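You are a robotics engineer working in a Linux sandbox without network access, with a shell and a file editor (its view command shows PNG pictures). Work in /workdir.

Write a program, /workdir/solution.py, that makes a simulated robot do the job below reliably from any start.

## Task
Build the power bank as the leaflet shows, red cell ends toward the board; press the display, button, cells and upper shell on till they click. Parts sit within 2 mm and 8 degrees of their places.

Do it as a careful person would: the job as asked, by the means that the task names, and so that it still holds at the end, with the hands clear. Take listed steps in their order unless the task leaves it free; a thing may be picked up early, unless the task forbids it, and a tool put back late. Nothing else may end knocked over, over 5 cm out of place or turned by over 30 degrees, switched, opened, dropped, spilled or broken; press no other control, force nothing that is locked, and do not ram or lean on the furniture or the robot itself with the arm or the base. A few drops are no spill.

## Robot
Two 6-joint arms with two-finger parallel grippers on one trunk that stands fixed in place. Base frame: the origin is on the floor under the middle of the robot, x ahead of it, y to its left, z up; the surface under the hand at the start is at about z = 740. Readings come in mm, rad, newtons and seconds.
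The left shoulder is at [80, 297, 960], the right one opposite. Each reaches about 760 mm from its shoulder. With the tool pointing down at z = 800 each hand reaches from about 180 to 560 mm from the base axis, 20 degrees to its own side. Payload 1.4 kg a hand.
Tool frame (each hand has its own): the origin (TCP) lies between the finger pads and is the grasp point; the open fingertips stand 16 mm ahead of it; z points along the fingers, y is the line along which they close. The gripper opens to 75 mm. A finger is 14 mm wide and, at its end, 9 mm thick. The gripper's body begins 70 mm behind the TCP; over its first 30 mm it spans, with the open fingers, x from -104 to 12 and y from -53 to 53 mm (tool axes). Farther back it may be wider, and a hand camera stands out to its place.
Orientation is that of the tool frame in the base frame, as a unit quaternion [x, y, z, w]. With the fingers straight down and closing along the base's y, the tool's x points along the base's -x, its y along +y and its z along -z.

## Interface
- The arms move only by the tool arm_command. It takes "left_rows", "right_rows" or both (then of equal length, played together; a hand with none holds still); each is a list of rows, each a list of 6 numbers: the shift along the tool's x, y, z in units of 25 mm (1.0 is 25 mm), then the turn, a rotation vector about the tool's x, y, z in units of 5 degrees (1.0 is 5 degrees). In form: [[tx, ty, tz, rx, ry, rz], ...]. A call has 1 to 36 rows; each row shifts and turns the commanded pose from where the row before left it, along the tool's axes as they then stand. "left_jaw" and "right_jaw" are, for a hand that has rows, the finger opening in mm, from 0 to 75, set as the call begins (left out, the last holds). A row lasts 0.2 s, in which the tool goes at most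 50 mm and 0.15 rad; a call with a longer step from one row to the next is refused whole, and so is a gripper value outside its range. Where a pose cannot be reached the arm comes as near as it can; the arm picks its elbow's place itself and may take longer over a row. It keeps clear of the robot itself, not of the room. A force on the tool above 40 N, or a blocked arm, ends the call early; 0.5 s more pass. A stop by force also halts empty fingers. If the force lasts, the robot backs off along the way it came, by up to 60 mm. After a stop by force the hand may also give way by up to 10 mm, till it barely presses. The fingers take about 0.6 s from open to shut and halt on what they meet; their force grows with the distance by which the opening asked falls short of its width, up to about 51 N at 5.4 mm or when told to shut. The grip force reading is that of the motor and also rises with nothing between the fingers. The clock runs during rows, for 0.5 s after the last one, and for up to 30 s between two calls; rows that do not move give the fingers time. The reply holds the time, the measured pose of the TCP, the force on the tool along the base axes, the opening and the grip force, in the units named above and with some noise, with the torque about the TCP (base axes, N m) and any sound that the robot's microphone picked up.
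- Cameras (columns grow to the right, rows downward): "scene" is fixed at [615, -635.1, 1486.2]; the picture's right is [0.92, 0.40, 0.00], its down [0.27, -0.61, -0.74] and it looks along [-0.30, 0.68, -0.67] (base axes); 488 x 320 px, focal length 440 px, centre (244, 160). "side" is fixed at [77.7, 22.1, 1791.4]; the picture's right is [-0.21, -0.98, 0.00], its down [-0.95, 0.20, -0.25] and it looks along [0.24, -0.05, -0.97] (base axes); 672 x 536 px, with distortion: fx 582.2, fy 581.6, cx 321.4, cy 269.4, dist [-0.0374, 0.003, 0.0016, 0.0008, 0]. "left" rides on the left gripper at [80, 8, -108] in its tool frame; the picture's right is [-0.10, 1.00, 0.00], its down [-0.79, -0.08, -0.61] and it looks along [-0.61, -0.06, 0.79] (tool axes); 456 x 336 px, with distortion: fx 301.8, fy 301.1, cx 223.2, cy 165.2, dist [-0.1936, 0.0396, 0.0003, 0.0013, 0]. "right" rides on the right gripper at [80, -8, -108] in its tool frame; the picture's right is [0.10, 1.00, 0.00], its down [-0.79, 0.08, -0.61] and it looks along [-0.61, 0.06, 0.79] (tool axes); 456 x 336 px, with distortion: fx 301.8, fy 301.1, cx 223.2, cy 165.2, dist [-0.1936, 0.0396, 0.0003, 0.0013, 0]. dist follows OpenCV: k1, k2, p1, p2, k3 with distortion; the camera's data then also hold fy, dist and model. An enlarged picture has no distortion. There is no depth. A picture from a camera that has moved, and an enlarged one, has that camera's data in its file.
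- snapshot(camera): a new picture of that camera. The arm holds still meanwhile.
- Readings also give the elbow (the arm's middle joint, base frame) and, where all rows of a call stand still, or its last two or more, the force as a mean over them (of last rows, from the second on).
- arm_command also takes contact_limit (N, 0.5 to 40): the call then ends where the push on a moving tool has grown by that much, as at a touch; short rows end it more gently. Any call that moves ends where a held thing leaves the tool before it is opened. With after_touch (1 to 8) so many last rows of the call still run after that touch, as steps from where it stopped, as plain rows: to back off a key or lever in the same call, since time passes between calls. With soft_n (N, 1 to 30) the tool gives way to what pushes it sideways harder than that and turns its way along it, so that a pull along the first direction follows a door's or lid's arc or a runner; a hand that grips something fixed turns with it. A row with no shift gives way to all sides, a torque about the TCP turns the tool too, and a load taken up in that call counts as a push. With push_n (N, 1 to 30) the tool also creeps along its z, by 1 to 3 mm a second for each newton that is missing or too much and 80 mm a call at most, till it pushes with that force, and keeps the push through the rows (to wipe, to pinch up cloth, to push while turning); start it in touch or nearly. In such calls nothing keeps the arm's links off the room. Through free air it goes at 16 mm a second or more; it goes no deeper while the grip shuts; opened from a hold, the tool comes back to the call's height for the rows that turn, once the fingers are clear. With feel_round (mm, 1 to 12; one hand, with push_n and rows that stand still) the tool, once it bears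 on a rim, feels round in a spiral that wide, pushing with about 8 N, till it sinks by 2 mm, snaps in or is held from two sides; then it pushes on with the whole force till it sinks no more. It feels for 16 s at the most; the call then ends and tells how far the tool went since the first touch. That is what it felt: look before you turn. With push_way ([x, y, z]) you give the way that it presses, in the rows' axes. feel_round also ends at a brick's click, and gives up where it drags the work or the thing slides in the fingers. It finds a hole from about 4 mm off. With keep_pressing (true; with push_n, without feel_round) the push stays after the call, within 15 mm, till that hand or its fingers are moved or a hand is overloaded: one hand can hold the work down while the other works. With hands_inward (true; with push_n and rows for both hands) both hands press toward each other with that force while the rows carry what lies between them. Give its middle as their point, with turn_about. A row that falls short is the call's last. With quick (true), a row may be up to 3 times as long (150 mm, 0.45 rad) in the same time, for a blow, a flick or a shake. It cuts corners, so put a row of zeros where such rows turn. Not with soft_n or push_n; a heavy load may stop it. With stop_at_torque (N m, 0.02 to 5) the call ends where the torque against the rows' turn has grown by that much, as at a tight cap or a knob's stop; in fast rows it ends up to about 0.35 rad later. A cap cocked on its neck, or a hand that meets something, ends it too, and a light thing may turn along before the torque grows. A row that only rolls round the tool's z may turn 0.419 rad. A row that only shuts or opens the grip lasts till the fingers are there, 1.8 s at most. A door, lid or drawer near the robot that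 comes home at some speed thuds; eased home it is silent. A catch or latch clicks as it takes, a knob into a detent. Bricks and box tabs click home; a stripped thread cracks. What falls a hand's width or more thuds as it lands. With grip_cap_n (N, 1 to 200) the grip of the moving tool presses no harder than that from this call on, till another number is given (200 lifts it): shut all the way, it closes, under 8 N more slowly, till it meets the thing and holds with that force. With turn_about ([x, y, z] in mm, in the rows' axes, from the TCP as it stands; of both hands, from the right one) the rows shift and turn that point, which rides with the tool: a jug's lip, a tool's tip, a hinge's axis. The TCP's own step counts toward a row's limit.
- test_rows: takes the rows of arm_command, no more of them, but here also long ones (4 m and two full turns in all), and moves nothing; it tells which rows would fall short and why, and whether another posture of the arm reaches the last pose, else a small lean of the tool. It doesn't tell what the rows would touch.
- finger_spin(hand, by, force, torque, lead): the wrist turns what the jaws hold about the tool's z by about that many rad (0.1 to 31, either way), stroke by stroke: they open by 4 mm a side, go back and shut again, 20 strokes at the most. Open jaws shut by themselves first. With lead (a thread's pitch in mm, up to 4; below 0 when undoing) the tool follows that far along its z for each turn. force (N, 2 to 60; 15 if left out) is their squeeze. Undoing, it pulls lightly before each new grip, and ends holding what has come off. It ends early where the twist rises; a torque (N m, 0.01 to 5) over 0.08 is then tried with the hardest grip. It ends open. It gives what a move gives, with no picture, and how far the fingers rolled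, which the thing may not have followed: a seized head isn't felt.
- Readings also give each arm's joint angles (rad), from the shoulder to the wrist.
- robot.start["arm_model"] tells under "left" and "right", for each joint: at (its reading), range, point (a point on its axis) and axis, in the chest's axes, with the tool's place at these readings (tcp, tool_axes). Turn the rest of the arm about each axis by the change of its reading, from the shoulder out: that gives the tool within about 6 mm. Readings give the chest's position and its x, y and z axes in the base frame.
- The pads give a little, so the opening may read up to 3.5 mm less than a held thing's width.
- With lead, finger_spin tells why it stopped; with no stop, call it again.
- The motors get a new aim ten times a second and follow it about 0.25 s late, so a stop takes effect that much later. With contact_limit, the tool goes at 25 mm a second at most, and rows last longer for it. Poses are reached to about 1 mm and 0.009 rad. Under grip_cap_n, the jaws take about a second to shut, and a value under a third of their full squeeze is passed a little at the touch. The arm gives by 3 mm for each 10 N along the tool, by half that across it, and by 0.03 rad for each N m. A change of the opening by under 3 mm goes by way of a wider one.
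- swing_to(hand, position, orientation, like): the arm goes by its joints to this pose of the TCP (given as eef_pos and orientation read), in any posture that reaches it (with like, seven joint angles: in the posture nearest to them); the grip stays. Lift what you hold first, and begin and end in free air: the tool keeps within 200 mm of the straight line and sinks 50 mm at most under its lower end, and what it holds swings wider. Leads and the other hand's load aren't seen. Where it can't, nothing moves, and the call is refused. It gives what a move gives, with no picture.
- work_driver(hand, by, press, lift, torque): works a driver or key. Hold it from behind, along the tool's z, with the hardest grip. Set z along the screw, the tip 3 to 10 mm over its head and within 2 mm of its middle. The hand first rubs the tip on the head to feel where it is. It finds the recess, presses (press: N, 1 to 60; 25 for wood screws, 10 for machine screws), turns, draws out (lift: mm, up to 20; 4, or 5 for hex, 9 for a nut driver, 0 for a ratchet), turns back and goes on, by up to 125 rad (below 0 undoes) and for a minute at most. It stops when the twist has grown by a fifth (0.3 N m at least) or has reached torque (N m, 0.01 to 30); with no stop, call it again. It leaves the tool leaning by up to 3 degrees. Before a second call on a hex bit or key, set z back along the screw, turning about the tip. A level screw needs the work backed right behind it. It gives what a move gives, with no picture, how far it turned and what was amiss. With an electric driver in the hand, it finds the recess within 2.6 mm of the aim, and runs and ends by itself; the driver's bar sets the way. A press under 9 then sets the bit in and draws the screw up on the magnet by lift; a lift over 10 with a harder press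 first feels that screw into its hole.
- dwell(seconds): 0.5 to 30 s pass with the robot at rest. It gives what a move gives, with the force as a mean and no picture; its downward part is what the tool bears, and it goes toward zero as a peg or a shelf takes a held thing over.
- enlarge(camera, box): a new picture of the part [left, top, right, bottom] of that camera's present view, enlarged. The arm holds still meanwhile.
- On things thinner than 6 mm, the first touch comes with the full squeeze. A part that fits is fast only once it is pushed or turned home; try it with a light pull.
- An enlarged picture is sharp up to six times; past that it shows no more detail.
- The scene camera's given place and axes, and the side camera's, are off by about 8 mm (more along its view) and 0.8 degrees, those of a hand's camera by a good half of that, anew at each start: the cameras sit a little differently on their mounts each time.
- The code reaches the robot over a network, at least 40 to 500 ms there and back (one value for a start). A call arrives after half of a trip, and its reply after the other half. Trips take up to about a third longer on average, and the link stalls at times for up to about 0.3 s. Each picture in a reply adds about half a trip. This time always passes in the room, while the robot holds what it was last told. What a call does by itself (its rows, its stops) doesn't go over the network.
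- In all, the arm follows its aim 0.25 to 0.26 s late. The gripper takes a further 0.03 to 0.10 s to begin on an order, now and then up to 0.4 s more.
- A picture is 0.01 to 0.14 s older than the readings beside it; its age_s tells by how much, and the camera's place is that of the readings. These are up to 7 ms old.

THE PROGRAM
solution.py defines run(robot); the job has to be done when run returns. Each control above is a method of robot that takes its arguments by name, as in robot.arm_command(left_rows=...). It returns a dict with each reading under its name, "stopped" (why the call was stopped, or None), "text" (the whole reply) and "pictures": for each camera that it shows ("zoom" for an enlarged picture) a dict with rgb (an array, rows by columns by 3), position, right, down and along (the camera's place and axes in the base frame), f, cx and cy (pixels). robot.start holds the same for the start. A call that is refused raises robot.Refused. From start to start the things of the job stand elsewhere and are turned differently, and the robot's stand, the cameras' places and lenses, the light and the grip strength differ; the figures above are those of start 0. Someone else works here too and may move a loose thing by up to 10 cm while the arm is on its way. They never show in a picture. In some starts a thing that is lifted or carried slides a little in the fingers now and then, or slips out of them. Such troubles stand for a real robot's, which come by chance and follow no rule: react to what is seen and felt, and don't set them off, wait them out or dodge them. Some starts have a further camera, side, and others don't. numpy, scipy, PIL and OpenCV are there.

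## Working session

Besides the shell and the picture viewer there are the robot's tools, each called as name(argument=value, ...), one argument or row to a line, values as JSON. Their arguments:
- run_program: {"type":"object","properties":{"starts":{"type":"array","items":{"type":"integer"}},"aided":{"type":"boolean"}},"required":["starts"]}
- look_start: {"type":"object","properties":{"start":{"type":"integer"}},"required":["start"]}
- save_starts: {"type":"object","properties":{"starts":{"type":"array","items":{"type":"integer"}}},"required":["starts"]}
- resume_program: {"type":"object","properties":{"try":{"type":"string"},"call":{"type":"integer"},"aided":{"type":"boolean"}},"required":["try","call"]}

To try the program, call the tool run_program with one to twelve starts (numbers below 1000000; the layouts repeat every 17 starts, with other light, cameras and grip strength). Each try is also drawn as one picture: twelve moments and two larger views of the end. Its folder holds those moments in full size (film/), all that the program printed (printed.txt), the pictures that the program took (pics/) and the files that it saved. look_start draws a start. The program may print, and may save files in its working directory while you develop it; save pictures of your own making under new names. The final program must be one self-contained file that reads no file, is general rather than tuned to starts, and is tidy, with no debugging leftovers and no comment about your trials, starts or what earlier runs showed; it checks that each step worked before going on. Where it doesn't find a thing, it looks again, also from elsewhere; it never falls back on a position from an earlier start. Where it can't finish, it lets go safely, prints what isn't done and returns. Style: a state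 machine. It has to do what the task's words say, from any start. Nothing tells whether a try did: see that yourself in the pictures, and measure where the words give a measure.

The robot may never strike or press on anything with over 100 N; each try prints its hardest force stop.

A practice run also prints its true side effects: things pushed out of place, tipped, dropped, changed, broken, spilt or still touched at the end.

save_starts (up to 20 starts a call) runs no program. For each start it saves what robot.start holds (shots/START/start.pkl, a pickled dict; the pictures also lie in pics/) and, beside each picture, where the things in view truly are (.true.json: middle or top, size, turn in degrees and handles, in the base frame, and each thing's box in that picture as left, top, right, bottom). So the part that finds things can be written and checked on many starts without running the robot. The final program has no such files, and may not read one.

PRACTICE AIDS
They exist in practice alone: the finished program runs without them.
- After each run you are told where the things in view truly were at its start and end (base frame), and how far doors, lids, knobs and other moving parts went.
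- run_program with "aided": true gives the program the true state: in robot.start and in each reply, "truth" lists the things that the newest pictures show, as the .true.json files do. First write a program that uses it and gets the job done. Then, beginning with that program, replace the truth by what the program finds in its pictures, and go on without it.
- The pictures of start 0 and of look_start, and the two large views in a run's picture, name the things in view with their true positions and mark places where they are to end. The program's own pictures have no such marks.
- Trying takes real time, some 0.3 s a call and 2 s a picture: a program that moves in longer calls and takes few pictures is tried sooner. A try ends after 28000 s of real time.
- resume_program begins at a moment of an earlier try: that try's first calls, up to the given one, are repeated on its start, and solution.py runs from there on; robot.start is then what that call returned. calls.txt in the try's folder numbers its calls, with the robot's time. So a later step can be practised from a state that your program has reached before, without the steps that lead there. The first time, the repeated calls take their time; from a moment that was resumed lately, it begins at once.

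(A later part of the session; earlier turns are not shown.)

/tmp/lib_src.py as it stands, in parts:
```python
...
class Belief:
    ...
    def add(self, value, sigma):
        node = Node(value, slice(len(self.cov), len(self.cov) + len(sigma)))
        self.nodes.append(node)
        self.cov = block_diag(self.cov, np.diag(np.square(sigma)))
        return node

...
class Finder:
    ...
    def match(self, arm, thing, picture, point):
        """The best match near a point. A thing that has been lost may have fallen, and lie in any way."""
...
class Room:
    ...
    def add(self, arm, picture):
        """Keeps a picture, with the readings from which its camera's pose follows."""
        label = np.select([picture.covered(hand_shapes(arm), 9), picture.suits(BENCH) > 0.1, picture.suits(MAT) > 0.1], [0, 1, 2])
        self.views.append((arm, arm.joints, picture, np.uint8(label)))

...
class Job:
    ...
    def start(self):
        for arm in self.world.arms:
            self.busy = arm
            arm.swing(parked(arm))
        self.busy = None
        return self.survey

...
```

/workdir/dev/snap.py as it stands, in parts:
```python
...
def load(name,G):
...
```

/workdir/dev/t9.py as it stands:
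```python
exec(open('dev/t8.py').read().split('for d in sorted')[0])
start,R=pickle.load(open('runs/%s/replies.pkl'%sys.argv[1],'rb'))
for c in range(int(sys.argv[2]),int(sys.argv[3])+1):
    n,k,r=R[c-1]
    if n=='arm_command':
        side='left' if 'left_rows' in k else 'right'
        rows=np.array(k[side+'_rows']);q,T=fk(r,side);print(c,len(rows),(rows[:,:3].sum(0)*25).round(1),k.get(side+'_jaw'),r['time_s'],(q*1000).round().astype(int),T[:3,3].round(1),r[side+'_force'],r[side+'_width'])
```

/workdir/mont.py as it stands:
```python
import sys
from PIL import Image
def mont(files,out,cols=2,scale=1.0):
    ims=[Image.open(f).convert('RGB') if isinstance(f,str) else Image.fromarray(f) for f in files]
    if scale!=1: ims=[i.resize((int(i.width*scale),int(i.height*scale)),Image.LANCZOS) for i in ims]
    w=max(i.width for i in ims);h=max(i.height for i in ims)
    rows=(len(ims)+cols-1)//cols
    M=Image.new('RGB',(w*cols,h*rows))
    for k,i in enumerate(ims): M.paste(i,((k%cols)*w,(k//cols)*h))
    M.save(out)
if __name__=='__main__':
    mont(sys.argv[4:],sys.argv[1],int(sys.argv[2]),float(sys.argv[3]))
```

```bash
cd /workdir; cat src/23_kinds.py src/60_world.py; cat dev/snap.py dev/p2.py dev/s.py
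```

```text
# ---------------------------------------------------------------------------
# The parts: how they can lie, how they are held and where they belong
# ---------------------------------------------------------------------------

FINGERTIP = np.array([0.0, 0.0, 16.0])
HEEL = np.array([-50.0, 0.0, -5.0])     # the corner of the fingers' broad part
FINGER_WIDTH, FINGER_THICKNESS = 14.0, 9.0
HALF_TURNS = (SAME, turn(Z, math.pi))


@dataclass(eq=False)
class Grasp:
    G: np.ndarray       # the tool in the part's frame
    width: float
    fits: bool          # whether the part can go into the shell in this grasp
    cost: float
    rough: bool = False     # whether the part may turn as the fingers shut on it


def tool_on(tips, closing, way):
    """The tool's pose with the fingertips at a point."""
    return pose(tips, np.c_[np.cross(closing, way), closing, way]) @ shift(*-FINGERTIP)


def holds(tips, closing, width, cost=0.0, rise=0.0):
    """Grasps from above, in which a part can go into the shell. The leaning ones reach farther; their tips may rise."""
    return [Grasp(tool_on(tips + rise * math.sin(lean) * Z, y, rot(-y * lean) @ -Z), width, True, cost + 10 * lean)
            for lean in (0, 14 * DEG, 26 * DEG) for y in (closing, -closing)]


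def pinches(point, closing, width, past=3.0, cost=0.0):
    """Grasps from all round a closing axis, with the fingertips so many mm past a point of the part."""
    ways = [rot(closing * angle) @ (X if abs(closing[2]) > 0.5 else -Z) for angle in np.arange(24) * 15 * DEG]
    return [Grasp(tool_on(point + past * way, y, way), width, False, cost) for way in ways for y in (closing, -closing)]


@dataclass(eq=False)
class Kind:
    name: str
    solids: list
    colour: int                 # the colour by which it is sought
    grasps: list
    faces: tuple = (-Z,)        # its directions that can point down while it rests, upright first
    turns: tuple = (SAME,)      # the turns that leave it alike
    spin: int = None            # the axis about which it is round
    signs: int = None           # the colour of small signs on it that tell which way it lies
    marks: tuple = ()           # round places on its top or its foot: middle, radius and whether it is a hole
    number: int = 1
    entry: float = 0.0          # how far over its seat it begins to touch the shell
    release: float = 0.0        # how far over its seat it is let go, at the least
    play: float = 4.0           # how far each finger can draw back from it there
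    click: float = 0.0          # how hard it may be pressed for its click, in N; 0 where it has none

    def __post_init__(self):
        self.shape = Shape(self.solids)

    def face_down(self, T):
        return min(self.faces, key=lambda face: T[2, :3] @ face)

    def resting(self, face, point, yaw):
        """Its pose on a face, with its middle over a point of the surface."""
        T = turn(Z, yaw) @ pose(rotation=rotation_onto(face, -Z) if face[2] < 0.9 else rot(math.pi * X))
        middle, foot = apply(T, self.shape.middle), apply(T, self.shape.points)[:, 2].min()
        return pose(np.asarray(point) - (middle[0], middle[1], foot)) @ T


LOWER = Kind("lower shell", LOWER_SOLIDS, WHITE,
             [grasp for x in (0, -50, 50) for grasp in pinches((x, 0, 6), Y, 48.7, cost=abs(x) / 25)], signs=RED)
TORCH = Kind("torch", TORCH_SOLIDS, YELLOW,
             holds((0, 0, 11), X, 9) + holds((0, 0, 11.5), Y, 28, cost=0.3)
             + pinches((0, 0, 8.5), X, 9) + pinches((0, 0, 8.5), Y, 28) + pinches((0, 0, 8.5), Z, 17),
             faces=(-Z, Z, X, -X, Y, -Y), entry=13, release=1.5)
BAR = Kind("contact bar", BAR_SOLIDS, BLACK,
           holds((0, 0, 10), X, 5) + holds((0, 0, 11), Y, 41, cost=0.3)
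           + pinches((0, 0, 8), X, 5) + pinches((0, 0, 10), Y, 41) + pinches((0, 0, 8), Z, 16),
           faces=(-Z, Z, X), turns=HALF_TURNS, entry=11, release=1.5)
BOARD = Kind("board", BOARD_SOLIDS, GREEN,
             holds((6, 0, 3.2), Y, 14, rise=FINGER_WIDTH / 2)
             + [g for g in pinches((6.5, 0, 6), Y, 14) + pinches((1.9, -3, 5.5), X, 23.4, cost=0.3) if g.G[2, 2] < -0.6]
             + pinches((0, 0, 0.7), Y, 40, cost=1.0),
             faces=(-Z, Z, X), entry=10, release=1, play=2.5)
DISPLAY = Kind("display", DISPLAY_SOLIDS, BLUE,
               holds((0, 0, 9.8), X, 11) + holds((0, 0, 8), Y, 22, cost=0.3)
               + pinches((0, 0, 7), X, 11) + pinches((0, 0, 7), Y, 22) + pinches((0, 0, 7), Z, 14),
               faces=(-Z, Z, X, Y), turns=HALF_TURNS, entry=8, click=12)
BUTTON = Kind("button", BUTTON_SOLIDS, RED,
              holds((0, 0, 9), X, 8.9) + pinches((0, 0, 8.5), Y, 8.9),
              faces=(-Z, Z, X), turns=tuple(turn(Z, a) for a in np.arange(12) * 30 * DEG), spin=2,
              marks=(((0, 0, 15), 2.4, False), ((0, 0, 0), 2.4, True)), entry=6, click=12)
CELL = Kind("cell", CELL_SOLIDS, PURPLE,
            holds((0, 0, -2), Y, 18.4) + pinches((0, 0, 0), Y, 18.4, 4) + pinches((0, 0, 0), X, 65, cost=0.5),
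            spin=0, number=4, entry=16, release=4, play=1.8, click=18)
UPPER = Kind("upper shell", UPPER_SOLIDS, GREY,
             holds((0, 0, 7), Y, 48.3) + [grasp for x in (0, -55, 55) for grasp in pinches((x, 0, 8), Y, 48.3, cost=abs(x) / 25)],
             marks=(((69.3, 13, 16), 5.8, True), ((-69.3, -13, 16), 5.8, False)), entry=17, click=28)
KINDS = (LOWER, UPPER, BOARD, TORCH, CELL, DISPLAY, BAR, BUTTON)

# The leaflet's steps: each part with its seat in the lower shell, whose x points to the board.
STEPS = ((TORCH, shift(-85.5, 0, 2.4)), (BAR, shift(-9.4, 0, 2.3)), (BOARD, shift(76.5, 0, 5)),
         (DISPLAY, shift(69.3, -7.1, 7)), (BUTTON, shift(69.3, 13, 9.5)),
         *((CELL, shift(x, y, 11.7)) for x in (-45.1, 26.5) for y in (-11.1, 11.1)),
         (UPPER, shift(0, 0, 7.3)))


# ---------------------------------------------------------------------------
# The things on the bench
# ---------------------------------------------------------------------------

BENCH_TOP, MAT_THICKNESS = 740.0, 3.0
FINGER_SHAPES = [Shape([(UNKNOWN, points) for _, points in finger_solids(0) if points[:, 1].mean() * sign > 0])
                 for sign in (1, -1)]
GRIPPER_BODY = Shape([box(UNKNOWN, (-104, 15), both(60), (-100, -58))])


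def hand_shapes(arm):
    hand = arm.pose()
    return [(GRIPPER_BODY, hand)] + [(shape, hand @ shift(y=sign * arm.width / 2))
                                     for shape, sign in zip(FINGER_SHAPES, (1, -1))]


@dataclass
class Ground:
    """What a thing rests on: how far that rises over the bench, and the doubt in its height and its slope."""
    rise: float = 0.0
    mm: float = 0.3
    slope: float = 0.004


class Thing:
    """A part. Its node is its pose on the bench, or in the frame of the arm or the shell that carries it."""

    def __init__(self, kind, belief):
        self.kind, self.belief = kind, belief
        self.node = belief.add(SAME, np.zeros(6))
        self.carrier = None
        self.known = self.confirmed = False

    def pose(self):
        return self.node.value if self.carrier is None else self.carrier.pose() @ self.node.value

    def middle(self):
        return apply(self.pose(), self.kind.shape.middle)

    def points(self):
        return apply(self.pose(), self.kind.shape.points)

    def hand_to(self, carrier):
        self.belief.assign(self.node, self.pose if carrier is None else lambda: inv(carrier.pose()) @ self.pose())
        self.carrier = carrier

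    def grip(self, arm, grasp):
        """Takes in that the fingers have shut on it, and so drawn it square between them."""
        self.hand_to(arm)
        if grasp.rough:
            return self.loosen(3, 0.2, 1)
        across = np.abs(grasp.G[:3, 1])
        self.belief.loosen(self.node, np.r_[0.4 + 3 * across, 0.15 - 0.13 * across])

        def off_centre():
            D = self.node.value @ grasp.G
            return np.array([apply(D, FINGERTIP)[1], D[1, 0], D[1, 2]])

        self.belief.observe(off_centre, np.diag(np.array([0.15, 0.008, 0.015]) ** -2))

    def slack(self, mm, angle, off_plane=0.1):
        """The covariance of its sliding and turning so far between the pads or on the bench, and a share of it off them."""
        normal = self.node.value[1 if isinstance(self.carrier, Arm) else 2, :3]
        along = np.outer(normal, normal)
        plane, visible = np.eye(3) - along, np.diag([float(axis != self.kind.spin) for axis in range(3)])
        motion = block_diag(mm * (plane + off_plane * along), angle * visible @ (along + off_plane * plane))
        motion[:3] += np.cross(self.kind.shape.middle, motion[3:].T).T
        return motion @ motion.T

    def loosen(self, *amounts):
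        self.belief.loosen(self.node, self.slack(*amounts))

    def put(self, T, carrier=None, sigma=(20, 20, 20, 0.25, 0.25, 0.25)):
        """Forgets where it was and takes it to be about here."""
        self.carrier, self.known, self.node.value = carrier, True, T
        self.belief.loosen(self.node, sigma, keep=0)

    def rest(self, ground):
        """Takes in that it rests on some ground, but not in what is plainly seen to be otherwise."""
        face, points = self.kind.face_down(self.pose()), self.kind.shape.points
        foot = self.kind.shape.middle + face * ((points - self.kind.shape.middle) @ face).max()
        level = np.array([axis for axis in np.eye(3) if abs(axis @ face) < 0.5])
        sigma = np.array([ground.slope, ground.slope, ground.mm])
        if self.kind.spin is not None and not face[self.kind.spin]:
            sigma[:2][level[:, self.kind.spin] == 0] = 0.004

        def error():
            return np.r_[level @ self.pose()[2, :3], apply(self.pose(), foot)[2] - BENCH_TOP - ground.rise]

        odd = error() ** 2 > 9 * (self.belief.spread(error).diagonal() + sigma ** 2)
        self.belief.observe(error, np.diag(1 / (sigma ** 2 + odd * error() ** 2)))


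class World:
    def __init__(self, robot):
        self.belief = Belief()
        self.arms = [Arm(robot, self.belief, side) for side in ("left", "right")]
        self.things = [Thing(kind, self.belief) for kind in KINDS for _ in range(kind.number)]
        self.shell = self.things[0]
        self.seated = {}    # the things that sit in their seats, by the number of their step

    def riders(self, carrier):
        return [thing for thing in self.things if thing.known and thing.carrier is carrier]

    def loose(self, kind):
        return [thing for thing in self.things if thing.kind is kind and thing not in self.seated.values()]

    def whole_shape(self, thing):
        """A thing's shape, with all that sits in it."""
        added = [(colour, apply(rider.node.value, points)) for rider in self.seated.values() if rider.carrier is thing
                 for colour, points in rider.kind.solids]
        return Shape(thing.kind.solids + added) if added else thing.kind.shape

    def scene(self, arm, without=None):
        """What may hide a thing from an arm's camera, or show behind it."""
        gone = [without, *(self.seated.values() if without is self.shell or not self.shell.known else ())]
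        return hand_shapes(arm) + [(thing.kind.shape, thing.pose()) for thing in self.things
                                   if thing.known and thing not in gone]

    def take_in(self, arm, thing, picture, fit):
        back = inv(fit.T) @ picture.eye
        self.belief.observe(lambda: twist(back @ inv(arm.eye()) @ thing.pose()), fit.information, fit.pull)
        picture.eye = arm.eye()

    def find_fingers(self, arm, picture):
        """Learns from the fingers how the camera sits on the hand."""
        shape, picture.eye = Shape(finger_solids(arm.width)), arm.mount.value
        spread = self.belief.spread(lambda: inv(arm.mount.value))
        reach = picture.f / 130 * (1 + 2.5 * math.sqrt(spread[1, 1]))
        fit = fit_shape(picture, shape, slide_shape(picture, shape, SAME, (), reach), SAME, spread)
        if fit.support > 0.5:
            back = inv(fit.T) @ picture.eye
            self.belief.observe(lambda: twist(back @ inv(arm.mount.value)), fit.information, fit.pull)
        picture.eye = arm.eye()
        return fit.support > 0.5

    def doubt(self, arm, thing):
        """The covariance of a thing's pose as an arm's camera sees it."""
        return self.belief.spread(lambda: inv(arm.eye()) @ thing.pose())

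    def measure(self, arm, thing, picture, slack, veils=()):
        """Seeks a thing in a picture where it should be, then up to `slack` mm from there; tells whether it is found."""
        picture.eye = arm.eye()
        shape, T, others = self.whole_shape(thing), thing.pose(), [*self.scene(arm, thing), *veils]
        spread = self.doubt(arm, thing)

        def seek(mm):
            loose = spread + thing.slack(mm, min(mm / shape.reach, 0.2))
            reach = 2.5 * picture.scale(thing.middle()) * math.sqrt(loose.diagonal()[:3].max())
            return fit_shape(picture, shape, slide_shape(picture, shape, T, others, reach), T, loose, others)

        fit = seek(0.7)
        if fit.support < 0.85:
            fit = max((fit.support + 0.08, 0, fit), *((wide.support, 1, wide) for wide in [seek(slack / 2)]))[2]
        if fit.support < 0.5 or fit.count < (7 if fit.support > 0.8 else 15):
            return False
        stray = twist(inv(T) @ fit.T)
        if stray @ np.linalg.solve(np.eye(6) + fit.information @ spread, fit.information @ stray) > 20:
            moved = np.linalg.norm(apply(fit.T, shape.middle) - apply(T, shape.middle))
            thing.loosen(0.3 + moved, 0.005 + np.linalg.norm(stray[3:]))
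        self.take_in(arm, thing, picture, fit)
        return True

    def see(self, arm, thing, slack=6.0, points=None):
        """Measures a thing in a new picture of it, or of these points."""
        margin = 3 + slack + 2 * math.sqrt(self.doubt(arm, thing).diagonal()[:3].max())
        return self.measure(arm, thing, arm.picture(thing.points() if points is None else points, margin), slack)

    def seat_error(self, arm, thing, seat):
        """How far from its seat a part shows, in mm across the line of sight; endless where it does not show there."""
        shape = thing.kind.shape
        veil = Shape([box(UNKNOWN, *zip(shape.low - 2, shape.high + 2))])
        thing.put(seat, self.shell, np.zeros(6))
        picture = arm.picture(thing.points(), 26)
        if thing.kind is not UPPER and not self.measure(arm, self.shell, picture, 6, [(veil, thing.pose())]):
            return math.inf
        T, others, scale = thing.pose(), self.scene(arm, thing), picture.scale(thing.middle())
        fits = [fit_shape(picture, shape, start, T, thing.slack(mm, 0.03 * mm, 1), others)
                for start, mm in ((T, 1.2), (slide_shape(picture, shape, T, others, 7 * scale), 4))]
        fit = fits[fits[1].support > fits[0].support + 0.1]
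        thing.loosen(3, 0.1, 1)
        if fit.support < 0.45:
            return math.inf
        self.take_in(arm, thing, picture, fit)
        moved = picture.project(apply(fit.T, shape.points)) - picture.project(apply(T, shape.points))
        return float(np.linalg.norm(moved, axis=1).max() / scale)


"""snap.py RUN [upto]: replays a run and pickles the state (room, things, arms) to /workdir/snaps/RUN_upto.pkl; load(name) rebuilds a Job in the present source."""
import sys,pickle,os,types
sys.path.insert(0,'/workdir/dev')
import numpy as np
def save(run,upto=None):
    from replay import replay
    G=replay('/workdir/runs/'+run,upto);job=G['DEV']['job'];w=job.world
    S=dict(run=run,room={k:getattr(job.room,k) for k in('bench','ground','inside')},nodes=[n.value for n in w.belief.nodes],cov=w.belief.cov,
           things=[(t.known,None if t.carrier is None else 'shell' if t.carrier is w.shell else t.carrier.side) for t in w.things],
           seated={k:w.things.index(t) for k,t in w.seated.items()},arms=[dict(joints=a.joints,command=a.command,trim=a.trim,balance=a.balance,width=a.width) for a in w.arms],
           start=job.robot.start)
    os.makedirs('/workdir/snaps',exist_ok=True);pickle.dump(S,open('/workdir/snaps/%s_%s.pkl'%(run,upto or 'end'),'wb'))
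def load(name,G):
    S=pickle.load(open('/workdir/snaps/%s.pkl'%name,'rb'))
    job=G['Job'](types.SimpleNamespace(start=S['start'],Refused=Exception));w=job.world
    for k,v in S['room'].items(): setattr(job.room,k,v)
    job.room.drawn=True
    for n,v in zip(w.belief.nodes,S['nodes']): n.value=v
    w.belief.cov=S['cov']
    for t,(known,c) in zip(w.things,S['things']): t.known=known;t.carrier={None:None,'shell':w.shell,'left':w.arms[0],'right':w.arms[1]}[c]
    for k,i in S['seated'].items(): w.seated[k]=w.things[i]
    for a,d in zip(w.arms,S['arms']): a.__dict__.update(d)
    return job
if __name__=='__main__': save(sys.argv[1],int(sys.argv[2]) if len(sys.argv)>2 else None)
exec(open('/workdir/dev/lib.py').read())
import snap
def show(job,m):
    H=workable((m.origin@m.grasp.G)[None],m.grasp.width,m.thing.points()[:,2].min())[0][0]
    return '%-12s %s %s direct %d rough %d fits %d w %.0f lean %.0f cost %.1f joints %s'%(m.thing.kind.name,m.thing.middle()[:2].round(),m.arm.side[0],m.direct,m.grasp.rough,m.grasp.fits,m.grasp.width,math.atan2(-H[2,0],-H[2,2])/DEG,m.cost,joints_for(H,m.arm.sign).round(2)[[2,3,5]])
if __name__=='__main__':
  for name in sys.argv[1:]:
    job=snap.load(name,globals());pl=job.planner;n=len(job.seated);print(name,'shell cost',pl.shell_costs(job.shell.pose()[None],STEPS[n:]))
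    t0=time.time();print(show(job,pl.plan([job.shell],STEPS[n:])),'%.1fs'%(time.time()-t0))
    cells=job.world.loose(CELL)
    for k in range(n,10):
        kind=STEPS[k][0];t=cells.pop() if kind is CELL else job.world.loose(kind)[0]
        if t.known: t0=time.time();print(show(job,pl.plan([t],STEPS[k:])),'%.1fs'%(time.time()-t0))
"""s.py pattern: one line per move"""
import sys,glob,re
for d in sorted(glob.glob('/workdir/runs/'+sys.argv[1])):
    print('==',d.split('/')[-1],open(d+'/printed.txt').read().strip()[-110:].replace('\n',' | '));out=[];al=0
    lo,hi=(int(sys.argv[2]),int(sys.argv[3])) if len(sys.argv)>3 else (0,1e9)
    for l in open(d+'/notes.txt'):
        w=l.split()
        if len(w)<2 or not w[0].isdigit() or not lo<=int(w[0])<=hi: continue
        nums=lambda:re.findall(r'-?\d+\.\d+|inf',l)
        if w[1]=='align': al+=1;continue
        if w[1] in('see','rec','THING','in','left','right','real','width'): continue
        if al: out.append('a%d'%al);al=0
        if w[1]=='MOVE': out.append('\n%s %s %s%s%s %.0f:'%(w[0],w[2][:4],w[-4][0].upper(),w[-3],'' if w[-2]=='True' else '~',float(w[-1])))
        elif w[1]=='at': n=nums();out.append('g(%.0f,%.0f,%.0f)'%tuple(map(float,n[:3])))
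        elif w[1]=='down': n=nums();out.append('D%.0f(%.1f,%.1f)'%tuple(map(float,n[:3])))
        elif w[1]=='pressed': out.append('P%.0f'%float(nums()[2]))
        elif w[1]=='fingertips': out.append('F%.0f'%float(nums()[2]))
        elif w[1]=='INSPECT': out.append('I=%s'%nums()[0])
        elif w[1]=='set': out.append('aside')
        elif w[1]=='UNSEEN': out.append('?'+w[2][:3])
        elif w[1]=='REPLY': out.append('!' if 'snap' in l else '<%s>'%l[10:70].strip())
        else: out.append('<%s>'%l[:80].strip())
    print(' '.join(out).lstrip('\n'))
```

```bash
cd /workdir; python3 dev/s.py '024_start91'; python3 dev/s.py '024_start89'; awk '$1>=100 && $1<=170' runs/024_start91/notes.txt | cut -c1-170 | head -70; awk '$1>=610' runs/024_start89/notes.txt | cut -c1-170 | head -30
```

```text
== 024_start91 of reach. Still to be fitted: torch, contact bar, board, display, button, cell, cell, cell, cell, upper shell.
109 torc Lr~ 27: a2 g(-2,-0,-3) 
125 torc Lr~ 30: a4 g(-2,0,1) 
146 torc Lr~ 33: 
149 torc Lr~ 38: a2 g(0,-2,2) 
164 torc Lr~ 41: ?tor 
167 torc L0~ inf:
== 024_start89 Not done, as the cell is out of reach. Still to be fitted: cell, upper shell.
93 torc R0~ 7: a1 g(1,1,0) aside 
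121 torc L6 3: a3 g(-2,4,2) 
140 torc L9 5: a2 g(1,-0,0) 
154 torc L6 6: a3 g(-1,1,-0) 
170 torc L3 6: a2 g(2,-0,2) a4 D1(-0.4,1.9) I=0.12 
200 cont R107~ 7: a2 g(0,1,0) aside 
227 cont L6 2: a1 g(0,0,0) aside 
258 cont L6 2: a1 g(-1,0,1) a4 D-0(-0.3,0.2) I=0.48 
286 boar R1 2: a3 g(-1,0,-1) a3 D0(-2.2,-0.4) I=1.60 a2 F0 I=1.29 
334 disp R100~ 13: a1 ?dis 
341 disp R100~ 16: 
344 disp Rr~ 25: 
347 disp Rr~ 18: a2 g(-1,1,2) ?dis ?dis aside 
372 disp R1 2: a2 g(-2,0,-0) a4 D1(-2.4,-2.3) P1 I=0.49 a1 ! F-0 I=0.45 
425 butt R1 2: a2 g(-0,2,-0) a7 D-0(-0.8,-0.6) ! P-0 I=0.67 
463 cell L1 2: a2 g(-2,2,2) a3 D0(-1.1,0.7) I=2.72 a2 ! F3 I=1.61 
506 cell L0 3: a2 g(-2,-3,-0) a3 D-2(-0.4,-0.4) I=0.87 a4 ! F2 I=0.98 
551 cell R61~ 8: a2 g(1,-0,-2) aside 
579 cell L0 2: a3 g(0,-1,0) a2 D-0(0.1,-0.2) I=2.33 a3 ! F3 I=2.47 
620 cell Lr~ 33: a2 g(-5,2,-3) 
635 cell L0 inf:
100   see cell 0.74 93 [-1.2 0.6 0.8 | 0.1 -1.1 0.3]
101   see cell 0.67 65 [-0.1 0.2 -0.7 | -0.0 -0.6 -0.4]
102   see cell 0.82 95 [0.0 0.3 -0.4 | 0.0 0.0 0.3]
103   see display 0.98 90 [0.1 -0.1 -0.1 | -0.0 -0.0 -0.3]
104   see button 1.00 26 [-0.3 -0.3 -0.1 | -0.1 -0.4 0.1]
104 THING lower shell [446.2, 58.7, 747.2] 88.03 [-0.0, -0.0, -1.0]
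104 THING upper shell [532.6, 379.5, 748.3] 32.61 [-0.0, -0.0, -1.0]
104 THING board [525.6, -199.5, 743.9] 147.02 [-0.0, -0.0, -1.0]
104 THING torch [718.1, 128.0, 749.8] -48.82 [-0.0, -0.0, -1.0]
104 THING cell [532.2, 58.2, 750.0] 45.37 [-0.0, -0.0, -1.0]
104 THING cell [493.5, 245.7, 749.1] -18.30 [-0.0, -0.0, -1.0]
104 THING cell [688.0, 217.1, 753.1] -51.14 [-0.0, -0.0, -1.0]
104 THING cell [645.2, -56.1, 753.2] -58.18 [-0.0, -0.0, -1.0]
104 THING display [502.2, -107.5, 746.5] -52.92 [-0.0, -0.0, -1.0]
104 THING contact bar [712.8, 6.2, 748.7] -72.04 [-0.0, -0.0, -1.0]
104 THING button [620.1, 198.6, 750.8] 3.81 [-0.0, -0.0, -1.0]
109   see lower shell 0.99 223 [-6.0 -0.5 5.6 | 0.0 0.8 0.1]
109   rec lower shell True 0.96 0.95 210 1.00 [446.7, 57.9, 749.7] [-0.0, -0.0, -1.0]
109 MOVE torch left r False 26.90
113   see torch 0.91 165 [1.4 1.5 7.5 | -0.1 -0.7 0.0]
113   rec torch True 0.56 0.90 163 1.00 [718.1, 127.7, 750.0] [-0.0, -0.0, -1.0]
115   see torch 0.85 175 [-0.7 0.9 0.9 | -0.1 -0.2 0.3]
115 align 0 2.46 [-1.1 0.6 2.1 | -0.1 -0.0 0.2]
117   see torch 0.86 180 [0.5 -0.8 -0.7 | -0.0 -0.1 0.1]
117 align 1 1.22 [0.8 0.9 -0.4 | -0.1 0.0 0.1]
121 at grip [-2.5 -0.5 -3.4 | 0.0 -0.1 0.2]
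121 width 55.00
125 MOVE torch left r False 29.70
128   see torch 0.87 150 [1.2 -0.4 1.1 | -0.1 -0.5 0.1]
128   rec torch True 0.58 0.88 152 1.00 [718.6, 126.8, 750.5] [-0.0, -0.0, -1.0]
130   see torch 0.84 173 [-1.3 2.1 0.4 | 0.2 -0.1 0.6]
130 align 0 3.96 [1.4 -3.6 -0.5 | 0.4 -0.1 0.2]
132   see torch 0.86 184 [-0.1 -0.6 -1.1 | -0.1 0.1 0.0]
132 align 1 2.26 [-1.2 2.2 -1.4 | -0.1 0.0 -0.0]
134   see torch 0.87 186 [1.3 -1.2 0.6 | -0.0 0.0 -0.1]
134 align 2 2.26 [1.1 2.2 0.3 | -0.0 -0.1 0.2]
136   see torch 0.85 182 [-1.0 1.1 -0.6 | -0.0 0.0 0.2]
136 align 3 1.50 [2.0 -0.4 -0.2 | 0.1 0.2 0.1]
141 at grip [-1.5 0.3 1.4 | -0.0 -0.8 0.2]
142 width 0.00
146 MOVE torch left r False 32.63
149   see torch 0.94 138 [17.9 7.7 2.0 | 0.4 -0.2 -14.8]
149   rec torch True 0.78 0.93 136 1.00 [737.0, 118.8, 751.6] [-0.0, -0.0, -1.0]
149 MOVE torch left r False 38.26
152   see torch 0.96 167 [-3.9 -0.4 -1.5 | -0.7 0.3 -0.3]
152   rec torch True 0.75 0.95 167 1.00 [734.7, 120.4, 751.5] [-0.0, -0.0, -1.0]
154   see torch 0.95 158 [2.4 -0.4 0.6 | -0.0 -0.1 0.2]
154 align 0 5.12 [5.4 2.9 -1.1 | -0.1 0.1 -0.1]
156   see torch 0.92 157 [-1.2 1.2 -0.4 | -0.1 -0.1 0.3]
156 align 1 1.28 [2.6 -1.2 1.6 | 0.2 0.2 0.2]
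160 at grip [0.3 -2.3 1.8 | 0.2 -0.4 0.2]
161 width 0.00
164 MOVE torch left r False 40.89
167 UNSEEN torch 0.12 16 [4.2 1.0 4.5 | -0.6 2.1 6.0]
167   rec torch True 0.93 0.88 66 1.00 [752.5, 104.3, 751.5] [-0.0, -0.0, -1.0]
167   see torch 0.88 66 [-0.5 -1.2 16.9 | -178.4 5.5 -0.5]
167 MOVE torch left 0 False inf
169 left offsets [-7.0, 16.0, -44.0, -16.0, 37.0, -23.0] sag [-0.1, 7.0, 5.8, -57.6]
169 right offsets [-21.0, 18.0, -17.0, 45.0, 37.0, 29.0] sag [-8.8, 16.1, 16.2, 2.1]
169 real time 416.87
611 align 0 1.31 [0.7 0.9 -0.9 | -0.4 0.3 0.2]
612 align 1 2.08 [-2.0 -0.3 0.9 | 0.3 -0.1 0.2]
613 align 2 1.04 [0.7 -0.8 0.3 | -0.0 0.0 -0.3]
616 REPLY None ['heard: snap']
617 fingertips [1.6 0.2 2.6 | -0.2 -0.0 -0.4] True
620   see lower shell 0.80 278 [-1.2 0.7 0.8 | 0.2 0.1 0.1]
620   see cell 1.00 75 [3.7 -0.0 -4.9 | -0.0 -0.6 0.1]
620 INSPECT cell 2.47 [3.2 -0.0 -4.0 | 0.0 -0.4 0.1] True
620 MOVE cell left r False 33.23
623   see cell 0.98 80 [-3.8 1.0 -6.6 | 0.6 0.8 -0.7]
623   rec cell False 0.96 0.97 79 0.51 [715.3, 33.8, 751.1] [-0.0, -0.0, -1.0]
625   see cell 0.89 135 [1.8 -9.8 5.3 | -0.2 -0.8 0.4]
625 align 0 11.05 [9.9 3.6 -5.3 | -0.1 1.0 -0.1]
627   see cell 0.91 145 [-0.5 -3.2 -0.1 | -0.1 -0.1 0.1]
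627 align 1 0.69 [0.2 0.7 0.3 | 0.2 -0.1 0.3]
630 at grip [-4.9 1.7 -3.0 | 0.1 -1.0 0.1]
630 width 67.90
635 MOVE cell left 0 True inf
637 left offsets [-14.0, -3.0, 8.0, -79.0, 21.0, -22.0] sag [-0.1, -14.9, 2.6, -24.1]
637 right offsets [-20.0, 5.0, -10.0, -7.0, 20.0, -30.0] sag [5.1, -7.6, 11.6, -7.0]
637 real time 1459.59
```

```bash
cd /workdir; rm -f tmp/*; cat dev/ov.py | head -30; cd dev; python3 ov.py 024_start91 117 136 149 156 167 && ls ../tmp; cd ..; ls runs/024_start91 | head -20; python3 dev/t9.py 024_start91 112 145 | cut -c1-200
```

```text
import sys,glob;sys.path.insert(0,'/workdir')
from mont import mont
import os
for f in glob.glob('/workdir/tmp/*'):os.remove(f)
d=glob.glob('/workdir/runs/%s'%sys.argv[1])[0]
from replay import picfiles
fs=[f for c in sys.argv[2:] for f in (sorted(glob.glob('%s/m%03d_*'%(d,int(c)))) or [picfiles(d)[int(c)]])]
mont(fs,'/workdir/tmp/a.png',min(4,len(fs)),1)
a.png
calls.txt
film
film.png
log.pkl
m007_1_low.jpg
m008_2_upp.jpg
m009_3_boa.jpg
m010_4_boa.jpg
m012_5_boa.jpg
m013_6_boa.jpg
m014_7_boa.jpg
m015_8_boa.jpg
m017_9_cel.jpg
m018_10_cel.jpg
m019_11_cel.jpg
m020_12_cel.jpg
m021_13_cel.jpg
m022_14_cel.jpg
m023_15_dis.jpg
m024_16_con.jpg
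112 3 [-1.1  4.6  7.2] 72.90345746872674 127.5 [-225 1140  988  171  100  112] [690.5 143.7 799.3] [-9.4, 1.8, 2.1] 74.9
114 28 [17.1 -0.  19.8] None 135.3 [-223 1197  997   87  103  120] [694.3 144.  772.5] [1.9, -1.1, 0.2] 74.9
116 28 [-0.7 -0.2 -0.7] None 142.1 [-223 1182 1030   70  103  117] [691.  144.7 771.9] [9.1, -1.9, -0.9] 74.9
118 1 [0. 0. 0.] 54.90345746872674 144.5 [-223 1180 1049   65  103  117] [686.9 145.6 766.6] [6.3, -1.7, -1.3] 55.0
119 10 [11.2 -0.3  9.5] None 147.2 [-225 1204 1042   49  105  117] [686.9 143.9 756.7] [-1.3, 0.4, 1.3] 55.0
120 6 [ 3.6 -0.1  3.1] None 149.1 [-225 1215 1040   37  103  115] [687.5 144.  752.3] [-0.7, 0.3, 1.7] 55.0
121 5 [ 1.9 -0.   1.6] None 150.8 [-225 1216 1040   23  103  117] [690.  143.6 753.8] [-2.2, -0.2, 1.5] 55.0
122 1 [0. 0. 0.] 64.0 152.7 [-225 1216 1042   17  103  117] [690.5 143.4 754. ] [-0.1, 1.1, 2.0] 64.1
123 11 [-18.3   0.5 -15.5] None 155.7 [-225 1182 1056   59  103  117] [685.3 144.6 763.6] [6.4, -1.5, -2.6] 64.1
124 8 [-11.    0.3  -9.3] None 157.9 [-225 1161 1047   94  105  115] [685.1 144.2 774.9] [-6.6, 2.2, -1.0] 64.1
125 1 [0. 0. 0.] 75.0 159.4 [-225 1161 1047   93  105  117] [685.3 144.3 775. ] [-0.9, 1.2, -0.7] 75.1
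127 4 [-13.3   0.4  -9.7] 72.76424015623434 172.4 [-227 1155 1026  134  100  117] [684.5 144.  780.7] [0.0, 0.1, -3.6] 75.1
129 28 [22.5 -1.4 22.7] None 180.8 [-230 1173 1054   44   94  112] [689.9 141.6 772.2] [5.4, -1.5, -0.9] 75.1
131 28 [-3.4  3.9  2. ] None 187.9 [-223 1178 1035   61   91  113] [692.4 146.2 773.7] [-4.0, -0.2, 0.1] 75.1
133 28 [-1.2 -1.   2.4] None 194.8 [-225 1182 1037   54   93  115] [692.1 144.7 771.6] [-3.1, 0.4, 0.0] 75.1
135 28 [-2.5 -0.8  1.4] None 202.3 [-227 1180 1042   56   91  113] [690.4 144.  770.6] [-4.1, 1.1, -0.2] 75.1
137 1 [0. 0. 0.] 54.76424015623434 204.0 [-227 1180 1040   56   91  115] [691.  143.9 771.3] [-3.9, 0.2, 0.1] 55.1
138 12 [14.9 -0.4 12.4] None 207.1 [-230 1220 1021   37   89  113] [691.9 142.  756.3] [5.6, -0.3, -1.3] 55.1
139 6 [ 3.4 -0.1  2.8] None 209.1 [-227 1230 1025   16   91  113] [692.9 143.4 751.7] [-2.7, 0.6, 0.3] 55.1
140 5 [ 1.4 -0.   1.2] None 211.6 [-229 1230 1030    9   91  113] [692.5 142.2 750.9] [3.7, -0.8, 0.8] 55.1
141 5 [ 1.1 -0.   1. ] None 213.3 [-227 1232 1035   -7   91  113] [693.8 143.2 750.2] [4.3, -0.8, -0.4] 55.1
142 1 [0. 0. 0.] 0.0 217.4 [-227 1232 1042  -14   98  106] [692.6 142.  748.7] [2.3, -0.7, 1.4] 0.0
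143 1 [0. 0. 0.] 45.76424015623434 218.7 [-222 1230 1044  -26   80  108] [696.2 147.6 751. ] [1.4, 0.8, 1.0] 45.4
144 11 [-20.5   0.6 -17.2] None 221.7 [-225 1190 1047   45   80  108] [689.9 147.1 764. ] [9.2, -1.5, -1.9] 45.7
145 8 [-10.7   0.3  -8.9] None 223.9 [-225 1164 1045   84   80  108] [688.  147.5 775.1] [3.2, -0.4, -1.7] 45.7
```

View /workdir/tmp/a.png

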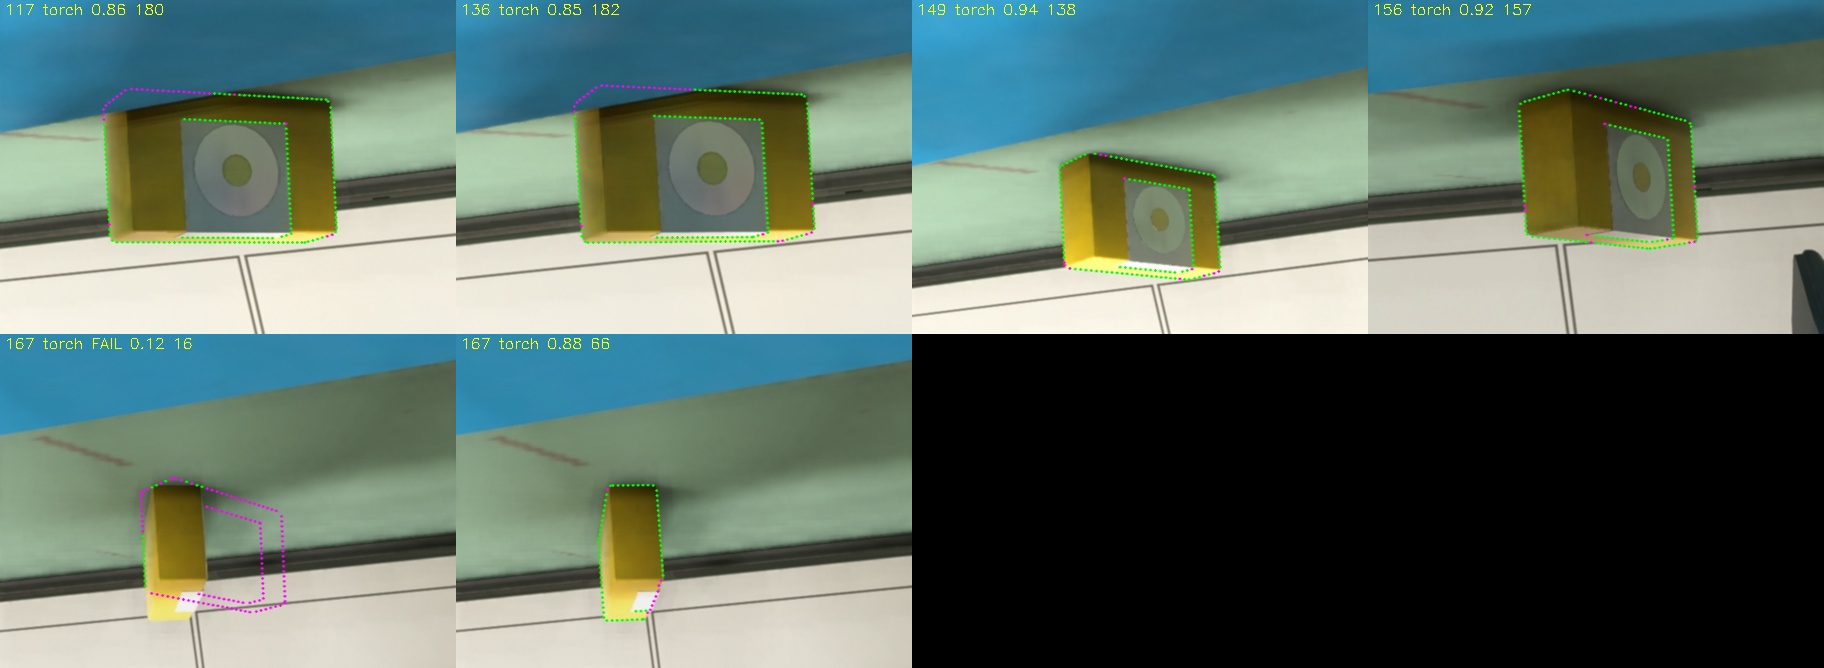

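```bash
cd /workdir; python3 dev/t9.py 024_start89 620 637 | cut -c1-160; cd dev; (time python3 snap.py 024_start91 124) 2>&1 | tail -4; 
```

```text
622 31 [-83.9 218.3 104.4] 75.0 1493.8 [-407 1267  658  375  -68   16] [681.9  45.  817.6] [8.7, -3.5, 1.2] 74.8
624 28 [27.  -2.5 25.9] None 1500.9 [-401 1319  733  279  -47    5] [674.7  48.1 768.2] [2.8, -0.6, -1.1] 74.8
626 28 [-12.1  -3.5   6.3] None 1507.6 [-407 1403  560  347  -50    9] [685.5  39.9 771.6] [-7.9, 4.0, 0.9] 74.8
628 1 [0. 0. 0.] 68.27768115096194 1509.0 [-405 1405  559  349  -50    9] [685.5  41.4 770.4] [2.0, -1.2, 0.0] 67.9
629 13 [15.1 -0.7 13.4] None 1512.3 [-405 1414  607  283  -50    9] [685.1  41.6 755.3] [-2.2, 0.9, 0.8] 67.9
630 7 [ 3.9 -0.2  3.5] None 1514.4 [-405 1419  609  267  -50    7] [686.5  40.9 753.6] [2.3, -0.2, -0.3] 67.9
631 1 [0. 0. 0.] 75.0 1515.4 [-405 1428  592  279  -50    7] [686.5  40.9 752.6] [-2.8, 1.0, 0.9] 74.8
632 11 [-18.7   0.9 -16.7] None 1518.4 [-403 1405  564  342  -50    9] [686.2  42.5 769.5] [15.8, -7.2, -2.9] 74.8
633 7 [-6.2  0.3 -5.6] None 1520.5 [-407 1398  564  360  -50    9] [683.1  40.9 771.4] [-2.9, 2.2, 0.4] 74.8
634 6 [-4.9  0.2 -4.4] None 1522.3 [-407 1365  585  368  -50    9] [682.7  41.1 783.5] [1.4, -0.9, -1.5] 74.8
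635 1 [0. 0. 0.] 75.0 1523.2 [-405 1365  586  368  -50    9] [683.1  42.4 783.1] [-8.7, 4.4, 0.3] 74.8
637 29 [  60.3  213.9 -568.3] None 1537.2 [ -54 -454 1578 1262  -68   -9] [ 291.9  298.4 1152.4] [-0.3, -0.2, -3.9] 74.8

real	0m48.132s
user	0m51.316s
sys	0m1.203s
```

```bash
cd /workdir/dev; (time python3 snap.py 024_start89 634) 2>&1 | tail -4; cat lib.py; ls ../snaps
```

```text
real	1m42.613s
user	1m48.617s
sys	0m3.358s
import pickle,sys,time,glob,os,json
from PIL import Image
sys.path.insert(0,'/workdir')
from mont import mont
from scipy.optimize import least_squares
sys.path.insert(0,'/workdir/dev');import build
open('/tmp/lib_src.py','w').write(build.source());exec(compile(build.source(),'/tmp/lib_src.py','exec'))
exec(open('/workdir/dev/params.py').read())
np.set_printoptions(precision=2,suppress=True,linewidth=170)
def campose(p):
    U,_,V=np.linalg.svd(np.c_[p['right'],p['down'],p['along']]);return pose(p['position'],U@V)
def truth_pose(t):
    n=NAMES[t['name']];T=pose(t['centre'],rot(Z*t['yaw']*DEG))
    return T if n=='cell' else T@shift(z=-t['size'][2]/2)
def draw(pic,items,scale=1,others=(),text=''):
    im=cv2.resize(np.clip(pic.rgb,0,255).astype('u1'),None,fx=scale,fy=scale,interpolation=cv2.INTER_CUBIC)
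    for k,(shape,T) in enumerate(items):
        o=find_outline(pic,shape,T,[x for j,x in enumerate(items) if j!=k]+list(others))
        if not len(o.points): continue
        off,cl=find_edges(pic,o,3)
        for p,a,c in zip(o.pixels,off,cl):
            cv2.circle(im,tuple(int(round(v*16)) for v in (p+.5)*scale-.5),14,(0,255,0) if abs(a)<1.3 and c>.15 else (255,0,255),-1,cv2.LINE_AA,4)
    cv2.putText(im,text,(4,14),0,0.5,(255,255,0),1)
    return im
def mount(sg):
    p=np.array([80,8*sg,-108.]);al=unit(np.array([0,0,-4.])-p);r=unit(np.cross(Z,-al)*1.0);r=r*np.sign(r[1]);return pose(p,np.c_[r,np.cross(al,r),al])
if os.path.exists('/workdir/dev/P.json'):
    for _k,_v in json.load(open('/workdir/dev/P.json')).items(): P[_k].update({a:b for a,b in _v.items() if a in P[_k]})
def saveP(): json.dump({k:{a:round(float(b),3) for a,b in v.items()} for k,v in P.items()},open('/workdir/dev/P.json','w'))
def loadpic(f):
    d=json.load(open(f.replace('.png','.json')));d['rgb']=np.array(Image.open(f).convert('RGB'));return d
def bundle(make,p,sig,views,poses,psig,reaches=(6,4,3,3,2,2),verbose=True):
    """views: (picture, pose index, extra args, others). p is updated in place; sig: name->prior sigma."""
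    names=list(sig);p0=dict(p);n=len(names);poses=list(poses);prior=list(poses)
    for reach in reaches:
        cache={};rows=[];
        for pic,k,ex,others in views:
            if ex not in cache:
                sh=Shape(make(p,*ex));D=[]
                for a in names:
                    q=dict(p);q[a]+=1e-3;D.append((np.vstack([x for _,x in make(q,*ex)])-sh.points)/1e-3)
                cache[ex]=sh,np.array(D)
            sh,D=cache[ex];o=find_outline(pic,sh,poses[k],others,spacing=3)
            if not len(o.points):continue
            off,cl=find_edges(pic,o,reach);sl,sc=edge_slopes(pic,poses[k],o)
            dp=D[:,o.edges[:,0]]*(1-o.places)[:,None]+D[:,o.edges[:,1]]*o.places[:,None]
            J=np.zeros((len(off),n+6*len(poses)));J[:,:n]=np.einsum('aij,ij->ia',dp,sl[:,:3]);J[:,n+6*k:n+6*k+6]=sl
            rows.append((J,off,cl,sc))
        J,off,cl,sc=map(np.concatenate,zip(*rows));noise=np.hypot(.45,.04*sc);w=np.clip(cl/.4,0,1)**2/(3*noise)**2
        K=np.r_[[sig[a] for a in names],np.tile(psig,len(poses))]**-2.;stray=np.r_[[p[a]-p0[a] for a in names],np.concatenate([twist(inv(a)@b) for a,b in zip(prior,poses)])]
        st=np.zeros(len(K))
        for width in np.geomspace(max(reach,2),max(reach/3,1),5):
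            r=w/(1+((off-J@st)/(width*noise/.6))**2)**2;H=J.T@(J*r[:,None])+np.diag(K);st=np.linalg.solve(H,J.T@(r*off)-K*stray)
        for a,d in zip(names,st):p[a]+=d
        poses=[T@untwist(st[n+6*k:n+6*k+6]) for k,T in enumerate(poses)]
        res=off-J@st;g=(abs(res)<2.2*noise)&(cl>.15)
    sd=np.sqrt(np.diag(np.linalg.inv(H)))
    if verbose: print('support %.2f rms %.2f'%(g.mean(),res[g].std()),' '.join('%s=%.2f(%.2f)'%(a,p[a],s) for a,s in zip(names,sd)))
    return poses
019_start11_584.pkl
019_start15_end.pkl
019_start16_289.pkl
019_start4_end.pkl
019_start6_end.pkl
019_start7_end.pkl
019_start8_232.pkl
023_start68_88.pkl
023_start72_105.pkl
023_start75_127.pkl
023_start83_233.pkl
024_start89_634.pkl
024_start91_124.pkl
```

```bash
cd /workdir; cat > dev/t23.py <<'E'
"""t23.py RUN: belief after the survey against the layout's truth"""
import sys,glob,json,re,numpy as np
for d in sorted(glob.glob('/workdir/runs/'+sys.argv[1])):
    st=int(re.search(r'start(\d+)',d)[1]);L=st%17
    tr={}
    for f in glob.glob('/workdir/shots/%d/pics/*.true.json'%L):
        j=json.load(open(f))
        for t in (j if isinstance(j,list) else j.get('things',j)):
            tr[t['name']]=t
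    print('==',d[-12:],'L',L)
    seen=set()
    for l in open(d+'/notes.txt'):
        m=re.match(r'(\d+) THING (.*?) \[(.*?)\]',l)
        if m and (not seen or m[1] in seen):
            seen.add(m[1]);p=np.array(eval(m[3]))
            t=min((t for t in tr.values() if 'centre' in t),key=lambda t:np.linalg.norm(np.array(t['centre'])-p))
            c=np.array(t['centre']);s=np.array([60,300*np.sign(c[1]+60)]);r=c[:2]-s;R=np.linalg.norm(r);r/=R
            print('%-12s %-22s true %s R %.0f radial %.1f tang %.1f z %.1f'%(m[2],t['name'],c.round(),R,(p-c)[:2]@r,np.cross(r,(p-c)[:2]),(p-c)[2]))
E
python3 dev/t23.py '024_start[89][19]' 2>&1 | grep -v Deprec
```

```text
  print('%-12s %-22s true %s R %.0f radial %.1f tang %.1f z %.1f'%(m[2],t['name'],c.round(),R,(p-c)[:2]@r,np.cross(r,(p-c)[:2]),(p-c)[2]))
== /024_start89 L 4
lower shell  white lower shell      true [429.  41. 747.] R 451 radial 7.8 tang -1.7 z 0.8
upper shell  grey upper shell       true [657. 209. 748.] R 604 radial 10.4 tang -6.6 z 0.2
board        green charger board    true [458. -85. 747.] R 452 radial 0.7 tang -9.2 z -1.5
torch        yellow torch module    true [ 300. -179.  748.] R 269 radial 0.0 tang -6.8 z 0.5
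cell         blue charge display    true [649. -68. 747.] R 633 radial -64.3 tang -14.5 z 2.9
cell         grey upper shell       true [657. 209. 748.] R 604 radial -141.7 tang -33.8 z 1.0
cell         purple cell            true [273. -24. 749.] R 388 radial 6.2 tang 0.3 z 0.3
cell         blue charge display    true [649. -68. 747.] R 633 radial 93.9 tang 80.3 z 4.7
display      blue charge display    true [649. -68. 747.] R 633 radial 2.1 tang -10.7 z -0.9
contact bar  black contact bar      true [477. -11. 751.] R 520 radial 8.8 tang -2.8 z -0.2
button       red button cap         true [360. -63. 748.] R 382 radial -0.4 tang -7.8 z -0.5
== /024_start91 L 6
lower shell  white lower shell      true [436.  67. 747.] R 442 radial 13.0 tang -1.7 z 0.2
upper shell  grey upper shell       true [513. 384. 748.] R 461 radial 18.5 tang -8.0 z 0.3
board        green charger board    true [ 524. -189.  744.] R 477 radial -0.9 tang -10.6 z -0.1
torch        yellow torch module    true [703. 143. 748.] R 662 radial 18.2 tang -11.0 z 1.8
cell         purple cell            true [522.  68. 751.] R 517 radial 13.5 tang -4.2 z -1.0
cell         red button cap         true [604. 210. 751.] R 551 radial -114.8 tang 17.2 z -1.9
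cell         yellow torch module    true [703. 143. 748.] R 662 radial -32.1 tang 68.4 z 5.1
cell         black contact bar      true [701.  23. 750.] R 698 radial -19.8 tang -94.7 z 3.2
display      blue charge display    true [498. -98. 747.] R 482 radial -0.2 tang -10.4 z -0.5
contact bar  black contact bar      true [701.  23. 750.] R 698 radial 17.5 tang -10.7 z -1.3
button       red button cap         true [604. 210. 751.] R 551 radial 17.7 tang -8.6 z -0.2
```

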